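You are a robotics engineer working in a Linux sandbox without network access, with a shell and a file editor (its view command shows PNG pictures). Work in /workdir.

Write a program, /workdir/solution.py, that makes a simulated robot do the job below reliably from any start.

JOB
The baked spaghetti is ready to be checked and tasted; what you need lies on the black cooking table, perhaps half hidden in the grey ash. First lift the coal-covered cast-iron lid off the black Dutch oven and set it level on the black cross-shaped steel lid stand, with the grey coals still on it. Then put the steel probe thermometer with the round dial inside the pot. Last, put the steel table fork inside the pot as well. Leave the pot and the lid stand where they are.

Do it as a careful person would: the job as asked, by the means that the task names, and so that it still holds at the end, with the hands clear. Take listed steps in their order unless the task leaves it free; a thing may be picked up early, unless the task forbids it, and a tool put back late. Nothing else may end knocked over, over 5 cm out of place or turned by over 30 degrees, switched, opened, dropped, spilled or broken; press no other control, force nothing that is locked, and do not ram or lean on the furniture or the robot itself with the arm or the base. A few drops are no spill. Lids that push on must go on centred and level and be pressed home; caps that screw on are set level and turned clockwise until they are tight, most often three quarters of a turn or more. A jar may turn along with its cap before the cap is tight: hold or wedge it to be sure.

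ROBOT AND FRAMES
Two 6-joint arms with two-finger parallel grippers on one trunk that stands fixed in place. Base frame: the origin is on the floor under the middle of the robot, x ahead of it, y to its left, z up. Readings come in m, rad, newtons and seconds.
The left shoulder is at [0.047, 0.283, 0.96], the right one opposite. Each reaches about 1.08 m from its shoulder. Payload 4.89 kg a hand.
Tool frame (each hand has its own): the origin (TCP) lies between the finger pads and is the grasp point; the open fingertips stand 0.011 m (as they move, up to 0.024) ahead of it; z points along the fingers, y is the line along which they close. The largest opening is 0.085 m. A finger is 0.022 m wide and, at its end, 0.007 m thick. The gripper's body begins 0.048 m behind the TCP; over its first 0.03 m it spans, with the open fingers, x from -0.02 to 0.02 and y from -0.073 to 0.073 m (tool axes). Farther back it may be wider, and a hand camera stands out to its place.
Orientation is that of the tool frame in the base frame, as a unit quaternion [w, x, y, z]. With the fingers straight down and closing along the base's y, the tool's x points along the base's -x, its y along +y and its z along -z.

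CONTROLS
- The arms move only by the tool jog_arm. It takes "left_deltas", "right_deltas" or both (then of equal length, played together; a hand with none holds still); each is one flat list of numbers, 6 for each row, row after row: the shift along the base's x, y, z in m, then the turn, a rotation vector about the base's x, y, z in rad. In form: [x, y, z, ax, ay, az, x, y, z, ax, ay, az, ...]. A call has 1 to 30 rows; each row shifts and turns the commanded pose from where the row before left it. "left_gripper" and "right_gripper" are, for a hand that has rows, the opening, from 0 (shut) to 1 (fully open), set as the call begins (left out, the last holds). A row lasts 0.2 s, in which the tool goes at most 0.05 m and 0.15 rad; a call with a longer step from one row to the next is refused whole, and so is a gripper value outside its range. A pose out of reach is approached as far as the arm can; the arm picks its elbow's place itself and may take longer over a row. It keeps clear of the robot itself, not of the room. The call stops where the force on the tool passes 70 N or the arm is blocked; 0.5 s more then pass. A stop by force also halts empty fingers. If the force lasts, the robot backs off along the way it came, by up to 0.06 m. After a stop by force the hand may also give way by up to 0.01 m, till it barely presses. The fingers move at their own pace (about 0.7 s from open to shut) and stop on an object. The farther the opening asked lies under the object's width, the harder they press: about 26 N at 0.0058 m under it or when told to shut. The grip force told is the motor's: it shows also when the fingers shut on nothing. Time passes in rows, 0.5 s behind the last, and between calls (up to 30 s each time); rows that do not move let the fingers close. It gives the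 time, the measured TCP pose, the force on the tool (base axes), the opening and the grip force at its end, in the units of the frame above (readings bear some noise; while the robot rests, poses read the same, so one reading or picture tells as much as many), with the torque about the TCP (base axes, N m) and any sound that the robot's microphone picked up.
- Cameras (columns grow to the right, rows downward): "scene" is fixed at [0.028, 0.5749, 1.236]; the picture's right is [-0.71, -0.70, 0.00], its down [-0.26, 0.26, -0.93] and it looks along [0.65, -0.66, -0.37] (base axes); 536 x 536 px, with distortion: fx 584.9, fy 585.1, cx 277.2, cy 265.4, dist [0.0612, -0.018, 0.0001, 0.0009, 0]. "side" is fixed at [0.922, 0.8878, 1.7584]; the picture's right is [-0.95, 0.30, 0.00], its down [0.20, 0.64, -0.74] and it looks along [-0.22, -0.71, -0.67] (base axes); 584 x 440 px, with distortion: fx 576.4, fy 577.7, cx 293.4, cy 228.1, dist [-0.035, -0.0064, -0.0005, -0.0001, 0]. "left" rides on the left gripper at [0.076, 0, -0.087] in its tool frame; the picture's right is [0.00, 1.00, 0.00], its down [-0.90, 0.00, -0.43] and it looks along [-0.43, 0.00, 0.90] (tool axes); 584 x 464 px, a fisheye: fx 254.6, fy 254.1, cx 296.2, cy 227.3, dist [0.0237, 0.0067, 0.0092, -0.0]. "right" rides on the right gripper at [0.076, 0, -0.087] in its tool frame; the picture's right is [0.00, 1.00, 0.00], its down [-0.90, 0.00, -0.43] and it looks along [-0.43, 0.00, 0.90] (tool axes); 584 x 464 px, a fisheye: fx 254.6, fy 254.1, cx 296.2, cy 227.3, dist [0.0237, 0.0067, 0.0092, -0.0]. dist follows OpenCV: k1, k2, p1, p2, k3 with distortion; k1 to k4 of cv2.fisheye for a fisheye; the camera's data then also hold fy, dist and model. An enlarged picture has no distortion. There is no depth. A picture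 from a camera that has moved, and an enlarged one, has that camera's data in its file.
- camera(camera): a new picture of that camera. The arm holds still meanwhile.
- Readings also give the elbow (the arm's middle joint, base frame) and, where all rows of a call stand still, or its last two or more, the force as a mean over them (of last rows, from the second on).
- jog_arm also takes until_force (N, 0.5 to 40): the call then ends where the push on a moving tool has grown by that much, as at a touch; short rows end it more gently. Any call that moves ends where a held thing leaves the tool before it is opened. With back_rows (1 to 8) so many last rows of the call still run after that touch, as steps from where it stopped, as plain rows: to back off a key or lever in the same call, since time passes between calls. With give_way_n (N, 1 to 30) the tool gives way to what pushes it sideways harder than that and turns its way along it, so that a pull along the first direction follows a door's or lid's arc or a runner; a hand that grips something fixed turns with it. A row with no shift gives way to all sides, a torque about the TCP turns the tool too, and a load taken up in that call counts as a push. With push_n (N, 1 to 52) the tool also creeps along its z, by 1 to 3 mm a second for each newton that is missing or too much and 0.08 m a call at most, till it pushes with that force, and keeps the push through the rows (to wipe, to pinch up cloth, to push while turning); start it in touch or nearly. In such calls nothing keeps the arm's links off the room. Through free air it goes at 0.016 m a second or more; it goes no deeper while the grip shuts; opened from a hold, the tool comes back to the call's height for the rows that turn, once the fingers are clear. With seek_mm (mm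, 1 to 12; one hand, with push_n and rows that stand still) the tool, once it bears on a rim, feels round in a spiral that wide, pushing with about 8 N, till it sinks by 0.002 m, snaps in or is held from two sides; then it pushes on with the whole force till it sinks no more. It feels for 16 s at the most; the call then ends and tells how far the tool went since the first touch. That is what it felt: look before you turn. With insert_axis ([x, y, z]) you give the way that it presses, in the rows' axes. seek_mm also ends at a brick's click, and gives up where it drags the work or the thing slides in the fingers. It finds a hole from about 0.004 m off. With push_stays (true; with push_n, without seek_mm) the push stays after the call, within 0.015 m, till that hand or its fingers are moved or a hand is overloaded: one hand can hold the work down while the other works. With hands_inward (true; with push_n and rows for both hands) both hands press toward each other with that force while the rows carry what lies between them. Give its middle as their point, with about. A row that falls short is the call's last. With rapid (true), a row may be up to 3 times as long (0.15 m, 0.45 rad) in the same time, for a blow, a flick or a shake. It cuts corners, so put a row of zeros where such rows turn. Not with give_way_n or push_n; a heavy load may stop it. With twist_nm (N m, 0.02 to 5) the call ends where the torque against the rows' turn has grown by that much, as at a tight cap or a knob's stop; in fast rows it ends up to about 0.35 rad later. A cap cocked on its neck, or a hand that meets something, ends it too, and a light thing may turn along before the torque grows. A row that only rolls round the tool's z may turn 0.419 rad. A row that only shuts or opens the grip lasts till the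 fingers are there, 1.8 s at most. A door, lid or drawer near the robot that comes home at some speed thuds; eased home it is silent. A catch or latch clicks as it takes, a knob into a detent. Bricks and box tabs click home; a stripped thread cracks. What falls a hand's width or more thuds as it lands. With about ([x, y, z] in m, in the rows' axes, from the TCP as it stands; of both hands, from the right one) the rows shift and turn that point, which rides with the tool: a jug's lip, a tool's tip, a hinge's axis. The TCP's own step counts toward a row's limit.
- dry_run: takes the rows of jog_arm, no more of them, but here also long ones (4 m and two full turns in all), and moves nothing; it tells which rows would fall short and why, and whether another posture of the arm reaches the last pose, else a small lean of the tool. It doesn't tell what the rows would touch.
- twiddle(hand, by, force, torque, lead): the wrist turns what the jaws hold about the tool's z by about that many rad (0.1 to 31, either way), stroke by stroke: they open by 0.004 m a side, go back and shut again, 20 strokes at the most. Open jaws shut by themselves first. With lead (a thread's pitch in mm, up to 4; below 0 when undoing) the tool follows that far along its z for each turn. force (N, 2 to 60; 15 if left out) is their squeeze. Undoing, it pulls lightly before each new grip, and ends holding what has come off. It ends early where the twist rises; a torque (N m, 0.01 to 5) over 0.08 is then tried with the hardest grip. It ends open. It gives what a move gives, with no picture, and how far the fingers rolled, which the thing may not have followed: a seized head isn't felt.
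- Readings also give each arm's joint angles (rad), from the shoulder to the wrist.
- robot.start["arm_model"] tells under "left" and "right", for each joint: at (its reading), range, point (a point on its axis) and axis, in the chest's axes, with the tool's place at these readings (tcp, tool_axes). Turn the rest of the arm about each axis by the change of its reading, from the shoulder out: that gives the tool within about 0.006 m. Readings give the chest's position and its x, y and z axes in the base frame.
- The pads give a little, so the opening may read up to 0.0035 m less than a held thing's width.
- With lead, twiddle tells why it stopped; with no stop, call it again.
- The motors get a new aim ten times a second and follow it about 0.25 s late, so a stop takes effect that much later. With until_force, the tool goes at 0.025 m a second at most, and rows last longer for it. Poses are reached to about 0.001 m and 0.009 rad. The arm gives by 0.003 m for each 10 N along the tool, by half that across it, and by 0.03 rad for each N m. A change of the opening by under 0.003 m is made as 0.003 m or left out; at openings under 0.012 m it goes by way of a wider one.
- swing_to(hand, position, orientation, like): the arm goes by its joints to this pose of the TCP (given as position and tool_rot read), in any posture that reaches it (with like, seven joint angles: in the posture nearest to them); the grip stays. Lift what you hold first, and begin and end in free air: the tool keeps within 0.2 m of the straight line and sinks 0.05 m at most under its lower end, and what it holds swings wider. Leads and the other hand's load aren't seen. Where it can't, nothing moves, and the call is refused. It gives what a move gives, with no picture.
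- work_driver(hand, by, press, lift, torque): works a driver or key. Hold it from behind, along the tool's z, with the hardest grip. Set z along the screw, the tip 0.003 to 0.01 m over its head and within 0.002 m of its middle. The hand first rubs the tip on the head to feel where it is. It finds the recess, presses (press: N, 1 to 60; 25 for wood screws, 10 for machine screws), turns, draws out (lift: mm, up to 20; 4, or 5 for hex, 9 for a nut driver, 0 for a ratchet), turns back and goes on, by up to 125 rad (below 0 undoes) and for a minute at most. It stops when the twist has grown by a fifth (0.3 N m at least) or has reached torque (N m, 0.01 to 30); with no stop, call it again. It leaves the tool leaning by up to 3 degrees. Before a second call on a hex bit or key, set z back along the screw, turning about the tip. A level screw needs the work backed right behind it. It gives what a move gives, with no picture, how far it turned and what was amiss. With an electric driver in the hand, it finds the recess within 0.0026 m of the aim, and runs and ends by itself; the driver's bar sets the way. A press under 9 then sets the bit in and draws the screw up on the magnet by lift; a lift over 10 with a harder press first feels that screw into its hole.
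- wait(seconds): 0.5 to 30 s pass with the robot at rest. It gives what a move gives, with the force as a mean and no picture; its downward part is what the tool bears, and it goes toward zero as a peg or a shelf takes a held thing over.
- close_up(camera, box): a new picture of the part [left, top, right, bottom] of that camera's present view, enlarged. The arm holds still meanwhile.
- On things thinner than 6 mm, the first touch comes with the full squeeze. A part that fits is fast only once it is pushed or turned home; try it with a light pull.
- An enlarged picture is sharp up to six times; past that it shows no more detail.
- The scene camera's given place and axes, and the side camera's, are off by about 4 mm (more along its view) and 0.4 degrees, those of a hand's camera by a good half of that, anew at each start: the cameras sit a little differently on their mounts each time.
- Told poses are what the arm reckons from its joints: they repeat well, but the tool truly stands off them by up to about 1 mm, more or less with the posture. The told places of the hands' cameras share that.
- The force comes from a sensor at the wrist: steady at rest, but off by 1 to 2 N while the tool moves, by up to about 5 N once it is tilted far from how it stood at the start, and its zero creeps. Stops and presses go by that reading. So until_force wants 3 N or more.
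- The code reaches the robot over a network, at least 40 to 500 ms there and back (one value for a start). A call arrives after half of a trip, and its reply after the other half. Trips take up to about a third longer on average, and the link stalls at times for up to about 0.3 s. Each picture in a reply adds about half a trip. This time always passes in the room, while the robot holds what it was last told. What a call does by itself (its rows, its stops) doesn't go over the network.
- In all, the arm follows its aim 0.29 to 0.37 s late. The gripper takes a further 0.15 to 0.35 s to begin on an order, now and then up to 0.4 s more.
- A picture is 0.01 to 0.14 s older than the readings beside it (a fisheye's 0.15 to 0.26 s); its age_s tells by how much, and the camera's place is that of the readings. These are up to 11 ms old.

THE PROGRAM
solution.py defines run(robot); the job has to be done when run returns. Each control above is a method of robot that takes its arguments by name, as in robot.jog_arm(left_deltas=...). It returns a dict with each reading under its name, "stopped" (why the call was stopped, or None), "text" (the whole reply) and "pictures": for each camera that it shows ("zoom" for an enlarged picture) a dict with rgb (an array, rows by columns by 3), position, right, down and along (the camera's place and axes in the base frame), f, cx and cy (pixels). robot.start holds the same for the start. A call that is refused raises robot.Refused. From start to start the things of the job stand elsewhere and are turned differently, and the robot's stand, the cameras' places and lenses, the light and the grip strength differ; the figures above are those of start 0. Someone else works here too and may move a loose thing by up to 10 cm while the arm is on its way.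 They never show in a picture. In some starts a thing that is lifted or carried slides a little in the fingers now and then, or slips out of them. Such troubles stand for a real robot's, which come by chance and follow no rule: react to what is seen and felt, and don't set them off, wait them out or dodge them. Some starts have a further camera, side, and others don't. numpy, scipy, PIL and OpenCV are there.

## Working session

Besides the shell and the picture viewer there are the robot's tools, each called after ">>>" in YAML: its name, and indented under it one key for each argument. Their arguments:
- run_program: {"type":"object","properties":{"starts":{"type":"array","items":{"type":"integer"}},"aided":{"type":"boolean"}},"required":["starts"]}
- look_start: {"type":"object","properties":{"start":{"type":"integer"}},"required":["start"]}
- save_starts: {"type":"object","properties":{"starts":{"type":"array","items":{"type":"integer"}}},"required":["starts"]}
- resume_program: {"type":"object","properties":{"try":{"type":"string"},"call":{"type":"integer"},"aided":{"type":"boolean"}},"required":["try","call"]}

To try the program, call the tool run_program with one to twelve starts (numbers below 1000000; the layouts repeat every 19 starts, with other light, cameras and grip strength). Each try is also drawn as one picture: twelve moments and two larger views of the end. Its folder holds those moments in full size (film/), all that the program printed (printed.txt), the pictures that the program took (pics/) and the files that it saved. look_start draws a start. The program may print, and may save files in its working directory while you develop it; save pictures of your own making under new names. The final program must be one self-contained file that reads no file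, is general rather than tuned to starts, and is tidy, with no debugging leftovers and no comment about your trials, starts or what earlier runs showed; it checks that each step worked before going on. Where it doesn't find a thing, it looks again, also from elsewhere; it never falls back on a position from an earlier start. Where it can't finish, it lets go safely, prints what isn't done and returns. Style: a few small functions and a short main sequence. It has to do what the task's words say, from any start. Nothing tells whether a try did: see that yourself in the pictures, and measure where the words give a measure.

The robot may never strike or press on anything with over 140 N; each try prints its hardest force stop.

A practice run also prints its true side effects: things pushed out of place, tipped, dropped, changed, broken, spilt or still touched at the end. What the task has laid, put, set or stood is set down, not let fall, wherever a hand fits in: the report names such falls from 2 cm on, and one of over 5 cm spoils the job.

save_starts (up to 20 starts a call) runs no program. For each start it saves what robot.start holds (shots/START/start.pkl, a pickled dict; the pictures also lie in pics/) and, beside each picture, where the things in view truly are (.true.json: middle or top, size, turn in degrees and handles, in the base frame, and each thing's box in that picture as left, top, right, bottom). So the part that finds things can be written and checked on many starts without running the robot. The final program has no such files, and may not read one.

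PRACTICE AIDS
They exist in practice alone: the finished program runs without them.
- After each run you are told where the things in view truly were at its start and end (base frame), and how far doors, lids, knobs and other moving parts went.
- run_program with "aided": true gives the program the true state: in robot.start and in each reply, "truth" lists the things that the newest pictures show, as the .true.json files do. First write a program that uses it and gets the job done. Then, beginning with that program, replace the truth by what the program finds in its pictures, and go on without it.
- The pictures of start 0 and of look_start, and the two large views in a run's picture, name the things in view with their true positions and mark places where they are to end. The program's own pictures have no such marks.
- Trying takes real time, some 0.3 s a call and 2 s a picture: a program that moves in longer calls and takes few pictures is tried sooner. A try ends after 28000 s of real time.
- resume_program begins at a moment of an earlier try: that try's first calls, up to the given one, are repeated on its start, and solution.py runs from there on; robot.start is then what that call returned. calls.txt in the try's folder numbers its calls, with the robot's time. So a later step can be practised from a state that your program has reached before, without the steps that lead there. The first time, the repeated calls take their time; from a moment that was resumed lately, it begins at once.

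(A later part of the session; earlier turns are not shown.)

View /workdir/runs/039_start209/film.png

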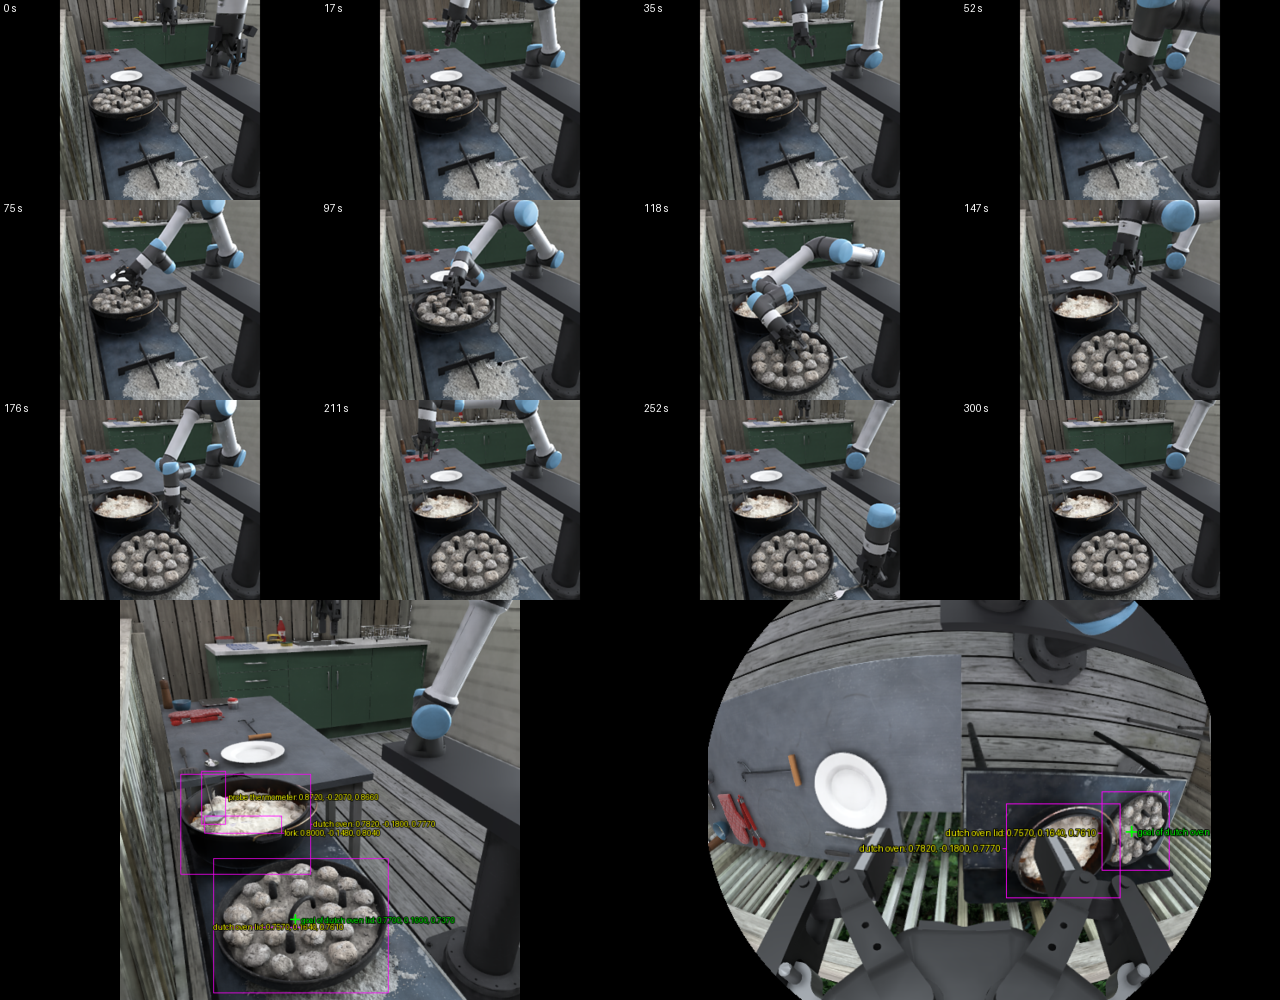

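```bash
cd /workdir && cat mk.sh && wc -l src/*.py && cat src/f_job.py
```

```text
cat src/a_head.py src/b_geom.py src/c_see.py src/d_arm.py src/e_things.py src/f_job.py > clean.py
if [ "$1" = clean ]; then cp clean.py solution.py; else cat clean.py src/z_dev.py > solution.py; fi
   47 src/a_head.py
   76 src/b_geom.py
  183 src/c_see.py
  150 src/d_arm.py
  200 src/e_things.py
  290 src/f_job.py
   72 src/z_dev.py
   14 src/z_drop.py
 1032 total
# ---------------------------------------------------------------- the lid

def hook_pose(bar, heading, roll, tilt, depth=HOOK_DEPTH, drop=0.0):
    """The open hand with its lower finger that deep under the bar and that far below it."""
    pose = tool_pose(bar, heading, tilt, roll)
    over = np.cos(tilt) * level(heading) + np.sin(tilt) * UP
    return drawn_back(shifted(pose, (HOOK_SIDE - drop) * over), 0.011 - depth)


def hook_way(bar, heading, roll, tilt):
    """From beside the handle to the finger lying deep under it; steep at first, to pass the coals."""
    stages = [(48 * DEG, -0.008, 0.004), (53 * DEG, 0.028, 0.004), (tilt, HOOK_DEPTH + 0.001, 0.0035)]
    return [hook_pose(bar, heading, roll, *stage) for stage in stages]


def carry_way(bar, heading, roll, tilt, goal, turn):
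    """From over the pot to just over the goal, keeping clear of the pot's lugs on the way down."""
    away = (goal - bar) * [1, 1, 0]
    beside = goal + away * max(0, (LID_RADIUS + POT_OUTSIDE + 0.012) / span(away) - 1)
    lifted = bar + 0.062 * UP
    across = np.array([*beside[:2], lifted[2]])
    places = [lifted, (lifted + across) / 2, across, beside + 0.025 * UP, goal + 0.025 * UP]
    return [hook_pose(place, heading + share * turn, roll, tilt) for place, share in zip(places, (0, 0.5, 1, 1, 1))]


def lid_margin(arm, way, roll, rings):
    poses = through(*way)
    bars = poses[:, :3, 3] + poses[:, :3, :3] @ [0, -np.sign(roll) * HOOK_SIDE, 0.011 - HOOK_DEPTH]
    return arm.margin(poses, rings + [post(bars - 0.02 * UP, LID_RADIUS), post(bars - 0.008 * UP, 0.15)])


def plan_lid(room, goal):
    """Choose the arm, the side of the handle, the hand's roll and tilt, and the lid's turn on the way."""
    best, choice = -0.01, None
    bar, rings = room.lid.place, room.rings(room.thermometer, room.fork)
    quarters = (-np.pi / 2, np.pi / 2)
    for arm, side, roll, tilt in product(room.arms, quarters, quarters, np.array([66, 63, 60]) * DEG):
        heading = room.lid.heading + side
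        way_in = hook_way(bar, heading, roll, tilt)
        at_pot = min(0.03, lid_margin(arm, [shifted(way_in[0], 0.13 * UP)] + way_in, roll, rings))
        for turn in sorted(np.arange(-140, 141, 5) * DEG, key=abs):
            cost = 0.005 * abs(turn) + 0.06 * (66 * DEG - tilt)
            if at_pot - cost <= best:
                break
            way_out = hook_way(goal, heading + turn, roll, tilt)[::-1]
            way = way_in[-1:] + carry_way(bar, heading, roll, tilt, goal, turn) + way_out
            worth = min(at_pot, lid_margin(arm, way, roll, rings)) - cost
            if worth > best:
                best, choice = worth, (arm, side, roll, tilt, turn)
    if choice is None:
        raise Unfinished('neither arm can carry the lid to the stand')
    return choice


def set_lid_down(arm, goal, hook, unloaded):
    """Lower the lid till the finger is free of its weight, then draw the finger out."""
    for sink in np.arange(-0.0075, 0.016, 0.0025):
        arm.go(hook_pose(goal - sink * UP, *hook), speed=0.015)
        if arm.load - unloaded < 5:
            break
    else:
        raise Setback('the stand does not bear the lid')
    arm.go(*hook_way(goal - sink * UP, *hook)[::-1], speed=0.025, until_force=15)
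    arm.move(drawn_back(arm.aim, 0.03), until_force=10)
    arm.rise(0.21)


def hook_lid(room, arm, side, roll, tilt):
    """Slip the lower finger under the handle till the bar is felt in its notch. Tell the load without the lid."""
    lid = room.lid
    entry = hook_way(lid.place, lid.heading + side, roll, tilt)[0]
    room.bring(arm, shifted(entry, 0.13 * UP))
    arm.grip(FULL_OPENING)
    lookout = shifted(drawn_back(entry, 0.04), 0.01 * UP)
    look_again(room, arm, lid, lookout, shifted(lookout, 0.04 * UP))
    room.locate_pot()
    arm.go(*hook_way(lid.place, lid.heading + side, roll, tilt), speed=0.025, until_force=20)
    unloaded = arm.load
    if arm.move(drawn_back(arm.aim, -0.012), speed=0.004, until_force=8):
        raise Setback('the handle was not felt behind the finger pad')
    return unloaded


def carry_lid(room, lid):
    goal = room.stand.place + [-0.012, 0, BAR_ON_STAND]  # a little short, to clear the table's back plate
    arm, side, roll, tilt, turn = plan_lid(room, goal)
    unloaded = hook_lid(room, arm, side, roll, tilt)
    for number, pose in enumerate(carry_way(lid.place, lid.heading + side, roll, tilt, goal, turn)):
        arm.go(pose, speed=0.08 if number else 0.03)
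        if abs(arm.load - unloaded - LID_WEIGHT) > LID_WEIGHT / 2:
            raise Setback('the lid does not hang freely on the finger')
    set_lid_down(arm, goal, (lid.heading + side + turn, roll, tilt), unloaded)
    lid.take(Fit(1.0, goal, lid.heading + turn))


def put_on_stand(room, lid):
    if not room.lid_is_off():
        find(room, room.stand)
        carry_lid(room, lid)
        find(room, lid)
    offset = lid.place - room.stand.place
    if span(offset) > 0.05 or abs(offset[2] - BAR_ON_STAND) > 0.016:
        raise Unfinished('the lid does not lie level on the stand')


# ---------------------------------------------------------------- thermometer and fork

Pickup = namedtuple('Pickup', 'cost arm grip way')
Rest = namedtuple('Rest', 'cost place heading')


def hand_margin(arm, way, rings):
    poses = through(*way)
    points = poses[:, None, :3, 3] + HAND_BALLS @ poses[:, :3, :3].transpose(0, 2, 1)
    return min(arm.margin(poses, rings), clearance(points, 0.025, rings + [TABLE]))


def lift_way(grasp, slide):
    """From the grasp just off the table, along the slide, and up to clear the pot's rim."""
    return [shifted(grasp, shift) for shift in (0.006 * UP, slide + 0.006 * UP, slide + (POT_RIM + 0.045) * UP)]


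def slides(room, thing):
    """The level shifts that bring a thing out from under the lid and past the stand, with their costs, best first.

    A good one is short and ends away from the table's edge, where a thing that slips would be lost.
    """
    feet, radii = thing.footing(thing.place, thing.heading), thing.body[:, 1]
    overhead, in_the_way = room.rings(room.lid), room.rings(room.stand)
    gap = min(0.005, clearance(feet, radii, in_the_way) - 0.002)
    free = []
    for angle in np.arange(0, 360, 10) * DEG:
        for slide in np.outer(np.arange(0, 0.25, 0.01), level(angle)):
            if clearance(feet + slide, radii, in_the_way) < gap:
                break
            if clearance(feet + slide, radii, overhead) > 0.012:
                outward = abs(thing.place + slide - room.stand.place)[0] - thing.berth
                free.append((0.6 * max(outward, 0) + 0.05 * np.abs(slide).sum(), slide))
    return sorted(free, key=lambda pair: pair[0])


def pickups(room, thing):
    """Each arm and grip that can take a thing up, with its best way from the grasp to the height of the carry."""
    rings, choices = room.rings(room.lid), slides(room, thing)
    for arm, lean, roll in product(room.arms, thing.leans, thing.rolls):
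        grasp = thing.grasp(thing.place, thing.heading, lean, roll)
        gap = min(0.008, hand_margin(arm, [drawn_back(grasp, 0.08), grasp], rings) - 0.002)
        if gap < -0.02:
            continue
        for cost, slide in choices:
            if hand_margin(arm, lift_way(grasp, slide), rings) > gap:
                cost += 0.02 * abs(lean) + 0.001 * abs(roll) - gap
                yield Pickup(cost, arm, (lean, roll), lift_way(grasp, slide))
                break


def rests(room, thing, taken):
    """The ways for a thing to lie on the food, clear of the pot's wall and of what is taken."""
    for out, angle, turn in product((0.035, 0.06, 0.085), np.arange(0, 360, 30) * DEG, np.arange(-150, 151, 15) * DEG):
        place, heading = room.pot + out * level(angle) + FOOD_LEVEL * UP, thing.heading + turn
        gap = clearance(thing.footing(place, heading), thing.body[:, 1], room.rings() + taken)
        if gap > -0.012:
            yield Rest(0.003 * abs(turn) + max(0, 0.022 - gap), place, heading)


def plan_thing(room, thing, taken):
    """The pickup and the rest that go best together, given the hand's clearance on the way between them."""
    least, choice = 0.1, None
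    pairs = product(pickups(room, thing), rests(room, thing, taken))
    for pickup, rest in sorted(pairs, key=lambda pair: pair[0].cost + pair[1].cost):
        if pickup.cost + rest.cost >= least:
            break
        high, down = pickup.way[-1], thing.grasp(rest.place, rest.heading, *pickup.grip)
        gap = hand_margin(pickup.arm, [high, level_with(down, high), down], room.rings(room.lid) + taken)
        cost = pickup.cost + rest.cost + max(0, 0.018 - gap)
        if gap > -0.012 and cost < least:
            least, choice = cost, (pickup, rest)
    if choice is None:
        raise Unfinished(f'neither arm can bring the {thing.name} to the pot')
    return choice


def taken_in_pot(room, thing):
    """The fork keeps off the thermometer; the thermometer leaves room for the fork and for the hand that brings it."""
    if thing is room.fork:
        return room.thermometer.rings()
    _, rest = plan_thing(room, room.fork, [])
    feet = room.fork.footing(rest.place, rest.heading) + 0.02 * UP
    return [post(feet[0], 0.06)] + [post(foot, 0.014) for foot in feet]


def pinch(arm, thing, grasp):
    """Feel down to the thing and close on it. Where the table is in the way, the fingertips stay just over it."""
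    arm.go(level_with(drawn_back(grasp, 0.08), arm.aim), until_force=6)
    arm.go(drawn_back(grasp, 0.08), drawn_back(grasp, 0.03), until_force=6)
    if not arm.move(grasp, speed=0.01, until_force=5):
        if arm.pose[2, 3] > grasp[2, 3] + 0.012:
            raise Setback(f'the fingers met something over the {thing.name}')
        arm.go(shifted(arm.aim, 0.002 * UP))
    arm.grip(0)
    if not arm.holds():
        raise Setback(f'the fingers missed the {thing.name}')


def carry(arm, thing, *poses):
    """Take the held thing through the poses. If it slips out, it is looked for first below where that happened."""
    in_hand = np.linalg.solve(arm.pose, [*thing.place, 1])
    for pose in poses:
        arrived = arm.move(pose, speed=0.07)
        if not arm.holds():
            thing.place[:2] = (arm.pose @ in_hand)[:2]
            raise Setback(f'the {thing.name} slipped out of the fingers')
        if not arrived:
            raise Setback(f'the {thing.name} met something')


def lay_down(arm, thing, down):
    """Lower a thing till it touches the food, let go, and make sure that it stays behind."""
    if arm.move(shifted(down, 0.02 * UP), speed=0.025, until_force=5):
        arm.move(shifted(down, -0.03 * UP), speed=0.008, until_force=3)
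    height = arm.pose[2, 3] - down[2, 3]
    if not arm.holds():
        if height > POT_RIM - FOOD_LEVEL:
            raise Setback(f'the {thing.name} slipped out over the pot')
        print(f'The {thing.name} slipped out just over the food, below the rim.')
    elif height > 0.035:
        raise Setback(f'the {thing.name} met something over the food')
    arm.grip(0.03)
    arm.rise(0.2)
    arm.grip(0)
    if arm.holds():
        raise Setback(f'the {thing.name} stuck to the fingers')
    arm.grip(FULL_OPENING)
    arm.trail = []


def put_in_pot(room, thing):
    (_, arm, grip, way), rest = plan_thing(room, thing, taken_in_pot(room, thing))
    grasp, down = thing.grasp(thing.place, thing.heading, *grip), thing.grasp(rest.place, rest.heading, *grip)
    near = drawn_back(grasp, 0.08)
    over = shifted(near, 0.08 * UP)
    behind = shifted(over, -0.15 * level(thing.heading))  # seen from here, the steel mirrors the sky, not the hand
    room.bring(arm, shifted(over, 0.08 * UP))
    arm.grip(thing.opening)
    look_again(room, arm, thing, near, over, behind)
    pinch(arm, thing, thing.grasp(thing.place, thing.heading, *grip))
    just_off = shifted(arm.aim, 0.006 * UP)
    slid = shifted(just_off, (way[1] - way[0])[:3, 3])
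    carry(arm, thing, just_off, slid, way[2], level_with(down, way[2]))
    lay_down(arm, thing, down)
    thing.place, thing.heading = rest.place, rest.heading


# ---------------------------------------------------------------- the job

def persist(step, room, thing):
    """Try a step a few times. After a setback, back out and look for the thing anew."""
    for _ in range(ATTEMPTS):
        try:
            return step(room, thing)
        except Setback as setback:
            print(f'Trying again, as {setback}.')
            for arm in room.arms:
                arm.back_out()
            find(room, thing)
    raise Unfinished(f'every attempt at the {thing.name} failed')


def run(robot):
    room = Room(robot)
    steps = [(put_on_stand, room.lid, 'lid on its stand'),
             (put_in_pot, room.thermometer, 'thermometer in the pot'),
             (put_in_pot, room.fork, 'fork in the pot')]
    try:
        for arm in room.arms:
            arm.calibrate()
        find(room, room.lid)
        room.locate_pot()
        find(room, room.thermometer)
        find(room, room.fork)
        while steps:
            step, thing, outcome = steps[0]
            persist(step, room, thing)
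            print('Done:', outcome)
            steps.pop(0)
    except (Unfinished, robot.Refused) as trouble:
        print(f'Not done: {", ".join(outcome for *_, outcome in steps)} ({trouble})')
    for arm in room.arms:
        arm.back_out()
        arm.park()
```

```bash
cd /workdir && cat src/a_head.py src/b_geom.py src/d_arm.py src/z_dev.py
```

```text
"""Hook the Dutch oven's lid onto its stand, then lay the thermometer and the fork in the pot.

The lid is too heavy for a pinch, so it rides on the lower finger of an open, nearly level hand.
Things are found by fitting their outlines to pictures from the hand cameras.
Lengths are in metres, angles in radians; a pose is a 4 x 4 matrix in the base frame.
"""
from collections import namedtuple
from copy import copy
from itertools import product

import cv2
import numpy as np
from scipy.spatial.transform import Rotation

UP = np.array([0.0, 0.0, 1.0])
DEG = np.pi / 180
ATTEMPTS = 6

CAMERA = np.array([0.076, 0.0, -0.087])  # in the tool frame
HAND_BALLS = np.array([[0, 0.052, -0.07], [0, -0.052, -0.07], [0, 0.05, -0.04], [0, -0.05, -0.04],
                       [-0.045, 0, -0.085], CAMERA])
FULL_OPENING = 0.085
HOOK_DEPTH = 0.043    # from the fingertip to the notch behind the pad
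HOOK_SIDE = 0.036     # from the hand's axis to a bar that lies on the open finger

TABLE_HEIGHT = 0.7
TABLE_DEPTH = 0.42
BAR_ON_POT = 0.187    # the lid's handle bar over the table
BAR_ON_STAND = 0.085
LID_RADIUS = 0.169
LID_WEIGHT = 36.0     # newtons
POT_RIM = 0.141
POT_INSIDE = 0.152
POT_OUTSIDE = 0.19    # with lugs and bail
POT_BOTTOM = 0.135
FOOD_LEVEL = 0.095
VIEW_LEVEL = 1.12     # a camera this high has its hand clear of the pot and the railing


class Setback(Exception):
    """An attempt went wrong; the step can be tried again."""


class Unfinished(Exception):
    """A step cannot be done."""


# ---------------------------------------------------------------- geometry

def level(heading):
    return np.stack([np.cos(heading), np.sin(heading), np.zeros_like(heading)], -1)


def bearing(vector):
    return np.arctan2(vector[..., 1], vector[..., 0])


def span(vector):
    return np.hypot(vector[..., 0], vector[..., 1])


def dot(a, b):
    return (a * b).sum(-1)


def unit(vector):
    return vector / np.linalg.norm(vector, axis=-1, keepdims=True)


def tool_pose(place, heading=0.0, tilt=0.0, roll=0.0):
    """Fingers down, then tilted toward the heading and rolled about their own axis."""
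    pose = np.eye(4)
    pose[:3, :3] = Rotation.from_euler('ZYZ', [heading, np.pi - tilt, roll]).as_matrix()
    pose[:3, 3] = place
    return pose


def shifted(pose, shift):
    pose = pose.copy()
    pose[:3, 3] += shift
    return pose


def drawn_back(pose, distance):
    return shifted(pose, -distance * pose[:3, 2])


def level_with(pose, other):
    return shifted(pose, (other[2, 3] - pose[2, 3]) * UP)


def between(start, end, shares):
    """Poses on the straight way from start to end."""
    turn = Rotation.from_matrix(end[:3, :3] @ start[:3, :3].T).as_rotvec()
    poses = np.tile(start, (len(shares), 1, 1))
    poses[:, :3, :3] = Rotation.from_rotvec(np.outer(shares, turn)).as_matrix() @ start[:3, :3]
    poses[:, :3, 3] += np.outer(shares, end[:3, 3] - start[:3, 3])
    return poses


def through(*poses):
    return np.concatenate([between(a, b, np.linspace(0, 1, 9)) for a, b in zip(poses, poses[1:])])


def post(top, radius):
    """Obstacles are upright rings (middle of the top, inner radius, outer radius); a post has no hole."""
    return top, -np.inf, radius


TABLE = post(TABLE_HEIGHT * UP, np.inf)


def clearance(points, radii, rings):
    """The least gap between balls and rings."""
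    least = np.inf
    for top, inner, outer in rings:
        out, above = span(points - top), (points - top)[..., 2]
        beside = np.maximum(inner - out, out - outer)
        gap = np.where((beside > 0) & (above > 0), np.hypot(beside, above), np.maximum(beside, above))
        least = min(least, (gap - radii).min())
    return least


# ---------------------------------------------------------------- arms

class Arm:
    """One arm with its hand camera. It keeps a trail since its last swing, so that it can back out."""

    BALLS = (12, 6, 4, 4)  # along the forearm and the three wrist links
    RADII = np.repeat((0.06, 0.045, 0.045, 0.042), BALLS)[:, None]

    def __init__(self, robot, side):
        self.robot, self.side = robot, side
        model = robot.start['arm_model'][side]
        point, axis = np.array(model['point']), np.array(model['axis'])
        self.base = point[0] + robot.start['chest position']
        self.mirror = np.array([1.0, axis[0, 2], 1.0])
        self.upper = np.linalg.norm(np.cross(point[3] - point[1], axis[1]))
        self.fore = np.linalg.norm(np.cross(point[4] - point[3], axis[1]))
        self.offset = abs((point[5] - point[0]) @ axis[1])
        self.neck = np.linalg.norm(np.cross(point[6] - point[5], axis[6]))
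        self.hand = abs((model['tcp'] - point[5]) @ axis[6])
        self.limits = np.array(model['range'])
        self.rest = tool_pose([0.42, np.copysign(0.5, self.base[1]), 1.22])
        self.read(robot.start)
        self.aim, self.opening, self.trail = self.pose, FULL_OPENING, []
        self.lens = robot.start['pictures'][side]
        self.lens_axes = [self.lens['right'], self.lens['down'], self.lens['along']] @ self.pose[:3, :3]
        self.lens_shift = np.zeros(3)

    def read(self, reply):
        """Take over a reply's readings; tell why the call was stopped, if it was."""
        self.pose = np.eye(4)
        self.pose[:3, :3] = Rotation.from_quat(np.roll(reply[self.side + '_tool_rot'], -1)).as_matrix()
        self.pose[:3, 3] = reply[self.side + '_position']
        self.load = -reply[self.side + '_force'][2]
        self.gap = reply[self.side + '_finger_gap']
        return reply.get('stopped')

    def posture(self, poses):
        """Joint angles for the poses, the reach left over, and points along forearm and wrist."""
        place, x, z = self.mirror * np.array([poses[:, :3, 3] - self.base, poses[:, :3, 0], poses[:, :3, 2]])
        wrist = place - self.hand * z
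        q1 = bearing(wrist) - np.arcsin(np.minimum(1, self.offset / span(wrist)))
        out, inward = level(q1), level(q1 + np.pi / 2)
        pitch = np.arctan2(dot(z, out), z[:, 2]) - np.pi / 2
        neck = np.sin(pitch)[:, None] * out + np.cos(pitch)[:, None] * UP
        knee = wrist - self.neck * neck
        reach = np.hypot(dot(knee, out), knee[:, 2])
        q4 = np.arccos(np.clip((reach ** 2 - self.upper ** 2 - self.fore ** 2) / (2 * self.upper * self.fore), -1, 1))
        q2 = np.arctan2(dot(knee, out), knee[:, 2]) - np.arctan2(np.sin(q4), self.upper / self.fore + np.cos(q4))
        lowest = self.limits[4].mean() - np.pi
        q5 = (q2 + q4 + np.pi / 2 - pitch - lowest) % (2 * np.pi) + lowest
        q6 = np.arccos(np.clip(dot(z, inward), -1, 1))
        q7 = np.arctan2(dot(np.cross(x, neck), z), -dot(x, neck))
        elbow = self.upper * (np.sin(q2)[:, None] * out + np.cos(q2)[:, None] * UP)
        cuff = knee - (self.offset - 0.007) * inward
        links = [(elbow, cuff + 0.02 * (cuff - elbow)), (cuff, knee),
                 (knee - 0.02 * neck, wrist), (wrist, wrist + 0.14 * z)]
        points = np.concatenate([np.linspace(a, b, count) for (a, b), count in zip(links, self.BALLS)])
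        joints = np.stack([q1, q2, 0 * q1, q4, q5, q6, q7], 1)
        return joints, self.upper + self.fore - reach.max(), points * self.mirror + self.base

    def margin(self, poses, rings):
        """How safe a way is: the least of spare reach, spare joint range and the links' clearance."""
        joints, spare, points = self.posture(poses)
        if np.abs(np.diff(joints, axis=0)).max(initial=0) > np.pi:
            return -1.0
        free = np.minimum(joints - self.limits[:, 0], self.limits[:, 1] - joints)[:, [0, 1, 4, 5, 6]].min()
        return min(2 * spare, 0.2 * free, clearance(points, self.RADII, rings + [TABLE]))

    def jog(self, rows, **options):
        return self.read(self.robot.jog_arm(**{self.side + '_deltas': rows.ravel().tolist()}, **options))

    def move(self, goal, speed=0.1, **options):
        """Go straight to a pose, easing in and out; False if the arm was stopped or fell short."""
        self.trail.append((self.aim, self.opening))
        turn = Rotation.from_matrix(goal[:3, :3] @ self.aim[:3, :3].T).as_rotvec()
        shift = goal[:3, 3] - self.aim[:3, 3]
        count = int(np.pi / 2 * max(np.linalg.norm(shift), 0.3 * np.linalg.norm(turn)) / (0.2 * speed)) + 1
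        shares = -np.diff(np.cos(np.linspace(0, np.pi, count + 1))) / 2
        rows = np.outer([*shares, 0, 0], [*shift, *turn])
        for first in range(0, len(rows), 30):
            stopped = self.jog(rows[first:first + 30], **options)
            if stopped:
                break
        arrived = not stopped and np.linalg.norm((goal - self.pose)[:3, 3]) < 0.02
        self.aim = goal if arrived else self.pose
        return arrived

    def go(self, *goals, **options):
        for goal in goals:
            if not self.move(goal, **options):
                raise Setback(f'the {self.side} arm was stopped on its way')

    def grip(self, opening):
        if opening != self.opening:
            self.trail.append((self.aim, self.opening))
            self.opening = opening
            self.jog(np.zeros((8, 6)), **{self.side + '_gripper': opening / FULL_OPENING})

    def holds(self):
        return self.opening == 0 and self.gap > 0.001

    def swing(self, goal):
        """Go through free air to a pose, ending in the posture that the plans assume."""
        turn = np.roll(Rotation.from_matrix(goal[:3, :3]).as_quat(), 1).tolist()
        like = self.posture(goal[None])[0][0].tolist()
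        try:
            reply = self.robot.swing_to(hand=self.side, position=goal[:3, 3].tolist(), orientation=turn, like=like)
            self.aim = self.pose if self.read(reply) else goal
        except self.robot.Refused:
            self.move(goal, speed=0.15)
        self.trail = []

    def rise(self, height):
        self.move(shifted(self.aim, height * UP))
        self.trail = []

    def back_out(self):
        """Undo the moves since the last swing, which also puts back what the hand carries."""
        if self.opening == 0 and not self.holds():
            self.grip(0.03)
            self.rise(max(0.0, TABLE_HEIGHT + 0.28 - self.aim[2, 3]))
        for pose, opening in self.trail[::-1]:
            self.move(pose, speed=0.04)
            self.grip(opening)
        self.trail = []

    def park(self):
        if self.aim is not self.rest:
            self.swing(self.rest)

    def view(self, target, radius):
        """An enlarged picture of the ball round a point."""
        self.read(self.robot.wait(seconds=0.5))
        ray = self.lens_axes @ ((target - self.pose[:3, 3]) @ self.pose[:3, :3] - CAMERA)
        off_axis = np.arctan2(span(ray), ray[2]) * level(bearing(ray))[:2]
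        middle = [self.lens['cx'], self.lens['cy']] + self.lens['f'] * off_axis
        half = self.lens['f'] * np.arctan(radius / np.linalg.norm(ray))
        box = np.clip([middle - half, middle + half], 0, self.lens['rgb'].shape[1::-1]).astype(int).ravel().tolist()
        picture = self.robot.close_up(camera=self.side, box=box)['pictures']['zoom']
        return View(picture, self.pose[:3, :3] @ self.lens_shift)

    def calibrate(self):
        """Correct the camera's place on its mount by where it sees the finger pads."""
        self.park()
        tcp = self.pose[:3, 3]
        pads = fit([self.view(tcp, 0.07)], pads_outline, tcp, [0.009] * 3, swing=0, step=0.001, finest=0.00025)[0]
        if pads.score > 0.6:
            self.lens_shift = (tcp - pads.place) @ self.pose[:3, :3]




# ================================================================ development wrapper
import pickle, time as _time
np.set_printoptions(precision=3, suppress=True, linewidth=220)
LOG, TRACE, TRUTH = [], open('trace.txt', 'w'), {}
NAMES = {'lid': 'dutch oven lid', 'lid stand': 'lid stand top', 'thermometer': 'probe thermometer', 'fork': 'fork'}
TAG = ['start']
def note(*a): print(*a, file=TRACE, flush=True)
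class Spy:
    def __init__(self, robot): self._r = robot; self.start = robot.start; self.Refused = robot.Refused; self.take(robot.start)
    def take(self, reply):
        for t in reply.get('truth') or []:
            old = TRUTH.get(t['name'])
            if old and t['name'] in NAMES.values() and not TAG[0].startswith('carry'):
                d = np.subtract(t.get('centre', t.get('top')), old.get('centre', old.get('top')))
                if np.linalg.norm(d) > 0.004: note('   MOVED', t['name'], d, 'to', t.get('centre'), 'yaw', t['yaw'], 'tilt', t.get('tilt'))
            TRUTH[t['name']] = t
    def __getattr__(self, name):
        def call(**kw):
            try: reply = getattr(self._r, name)(**kw)
            except self.Refused as e: note('REFUSED', name, str(e)[:150]); raise
            self.take(reply)
            side = kw.get('hand') or kw.get('camera') or ('left' if 'left_deltas' in kw else 'right')
            if name == 'close_up':
                c = dict(reply['pictures']['zoom']); c['rgb'] = cv2.imencode('.png', c['rgb'])[1]; c['side'] = side
                arm = ROOM[0].arms[side == 'right']; c['shift'] = arm.pose[:3, :3] @ arm.lens_shift; c['pose'] = arm.pose
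                LOG.append((TAG[0], c, list(TRUTH.values())))
            elif name not in ('wait', 'camera'):
                note('%5.1f' % reply['time_s'], name[:5], side[0], np.array(reply[side + '_position']), 'f', np.array(reply[side + '_force']).round(1), 'g', reply[side + '_finger_gap'], (reply['stopped'] or '')[20:90])
                L = [t for t in reply.get('truth') or [] if t['name'] == 'dutch oven lid']
                if L and name == 'jog_arm':
                    R = Rotation.from_quat(np.roll(reply[side + '_tool_rot'], -1)).as_matrix()
                    b = (np.array(L[0]['handles'][0]) - reply[side + '_position']) @ R * 1000
                    if np.linalg.norm(b) < 60: note('   BAR', b.round(1), 'tilt', L[0].get('tilt'), 'tq', reply[side + '_wrist_torque'])
            return reply
        return call
def told(thing):
    t = TRUTH.get(NAMES[thing.name])
    if not t: return None
    if thing.name == 'lid': return np.array(t['handles'][0]), t['yaw'] * DEG
    if thing.name == 'lid stand': return np.array([*t['top'][:2], 0.7]), (t['yaw'] + 45) * DEG
    return np.array([*t['centre'][:2], 0.7]), t['yaw'] * DEG
def report(what, thing):
    t = told(thing); period = np.pi / 2 if thing.name == 'lid stand' else 2 * np.pi
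    note('##', what, thing.name, thing.place, '%.0f' % (thing.heading / DEG), 'ERR %s %.1f' % (((thing.place - t[0]) * 1000).round(1), ((thing.heading - t[1] + period / 2) % period - period / 2) / DEG) if t else '')
def wrap_fn(name, before=None, after=None):
    inner = globals()[name]
    def outer(*a, **k):
        if before: before(*a)
        r = inner(*a, **k)
        if after: after(r, *a)
        return r
    globals()[name] = outer
def tag(t): TAG[0] = t
wrap_fn('find', lambda room, thing: tag('find ' + thing.name), lambda r, room, thing: report('found', thing))
wrap_fn('look_again', lambda room, arm, thing, *a: tag('near ' + thing.name), lambda r, room, arm, thing, *a: (report('again', thing), tag('carry')))
wrap_fn('fit', after=lambda r, views, outline, *a: None if len(a) > 1 and np.array_equal(a[1], [.004, .004, 0]) else note('   fit', len(views), outline.__name__[:-8], ' | '.join('%.2f %s %.0f' % (f.score, f.place, f.heading / DEG) for f in r[:3])))
wrap_fn('in_best_view', after=lambda r, v, o, f: len(v) > 1 and note('      single', o.__name__[:-8], '%.2f -> %.2f' % (f.score, r.score), f.place))
wrap_fn('plan_lid', after=lambda r, *a: note('## plan lid', r[0].side, np.degrees(r[1:])))
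wrap_fn('plan_thing', after=lambda r, room, thing, *a: note('## plan', thing.name, r[0].arm.side, np.degrees(r[0].grip), (r[0].way[1] - r[0].way[0])[:2, 3], r[1].place - room.pot, '%.0f' % (r[1].heading / DEG)))
wrap_fn('lay_down', after=lambda r, arm, thing, down: (tag('laid ' + thing.name), arm.view(np.array([*ROOM[0].pot[:2], 0.8]), 0.17), tag('carry')))
ROOM = []
_Room, _run = Room, run
def Room(robot):
    ROOM.append(_Room(robot)); return ROOM[0]
def run(robot):
    t = _time.process_time()
    try: _run(Spy(robot))
    finally:
        note('cpu %.0f' % (_time.process_time() - t))
        pickle.dump(LOG, open('log.pkl', 'wb'))
```

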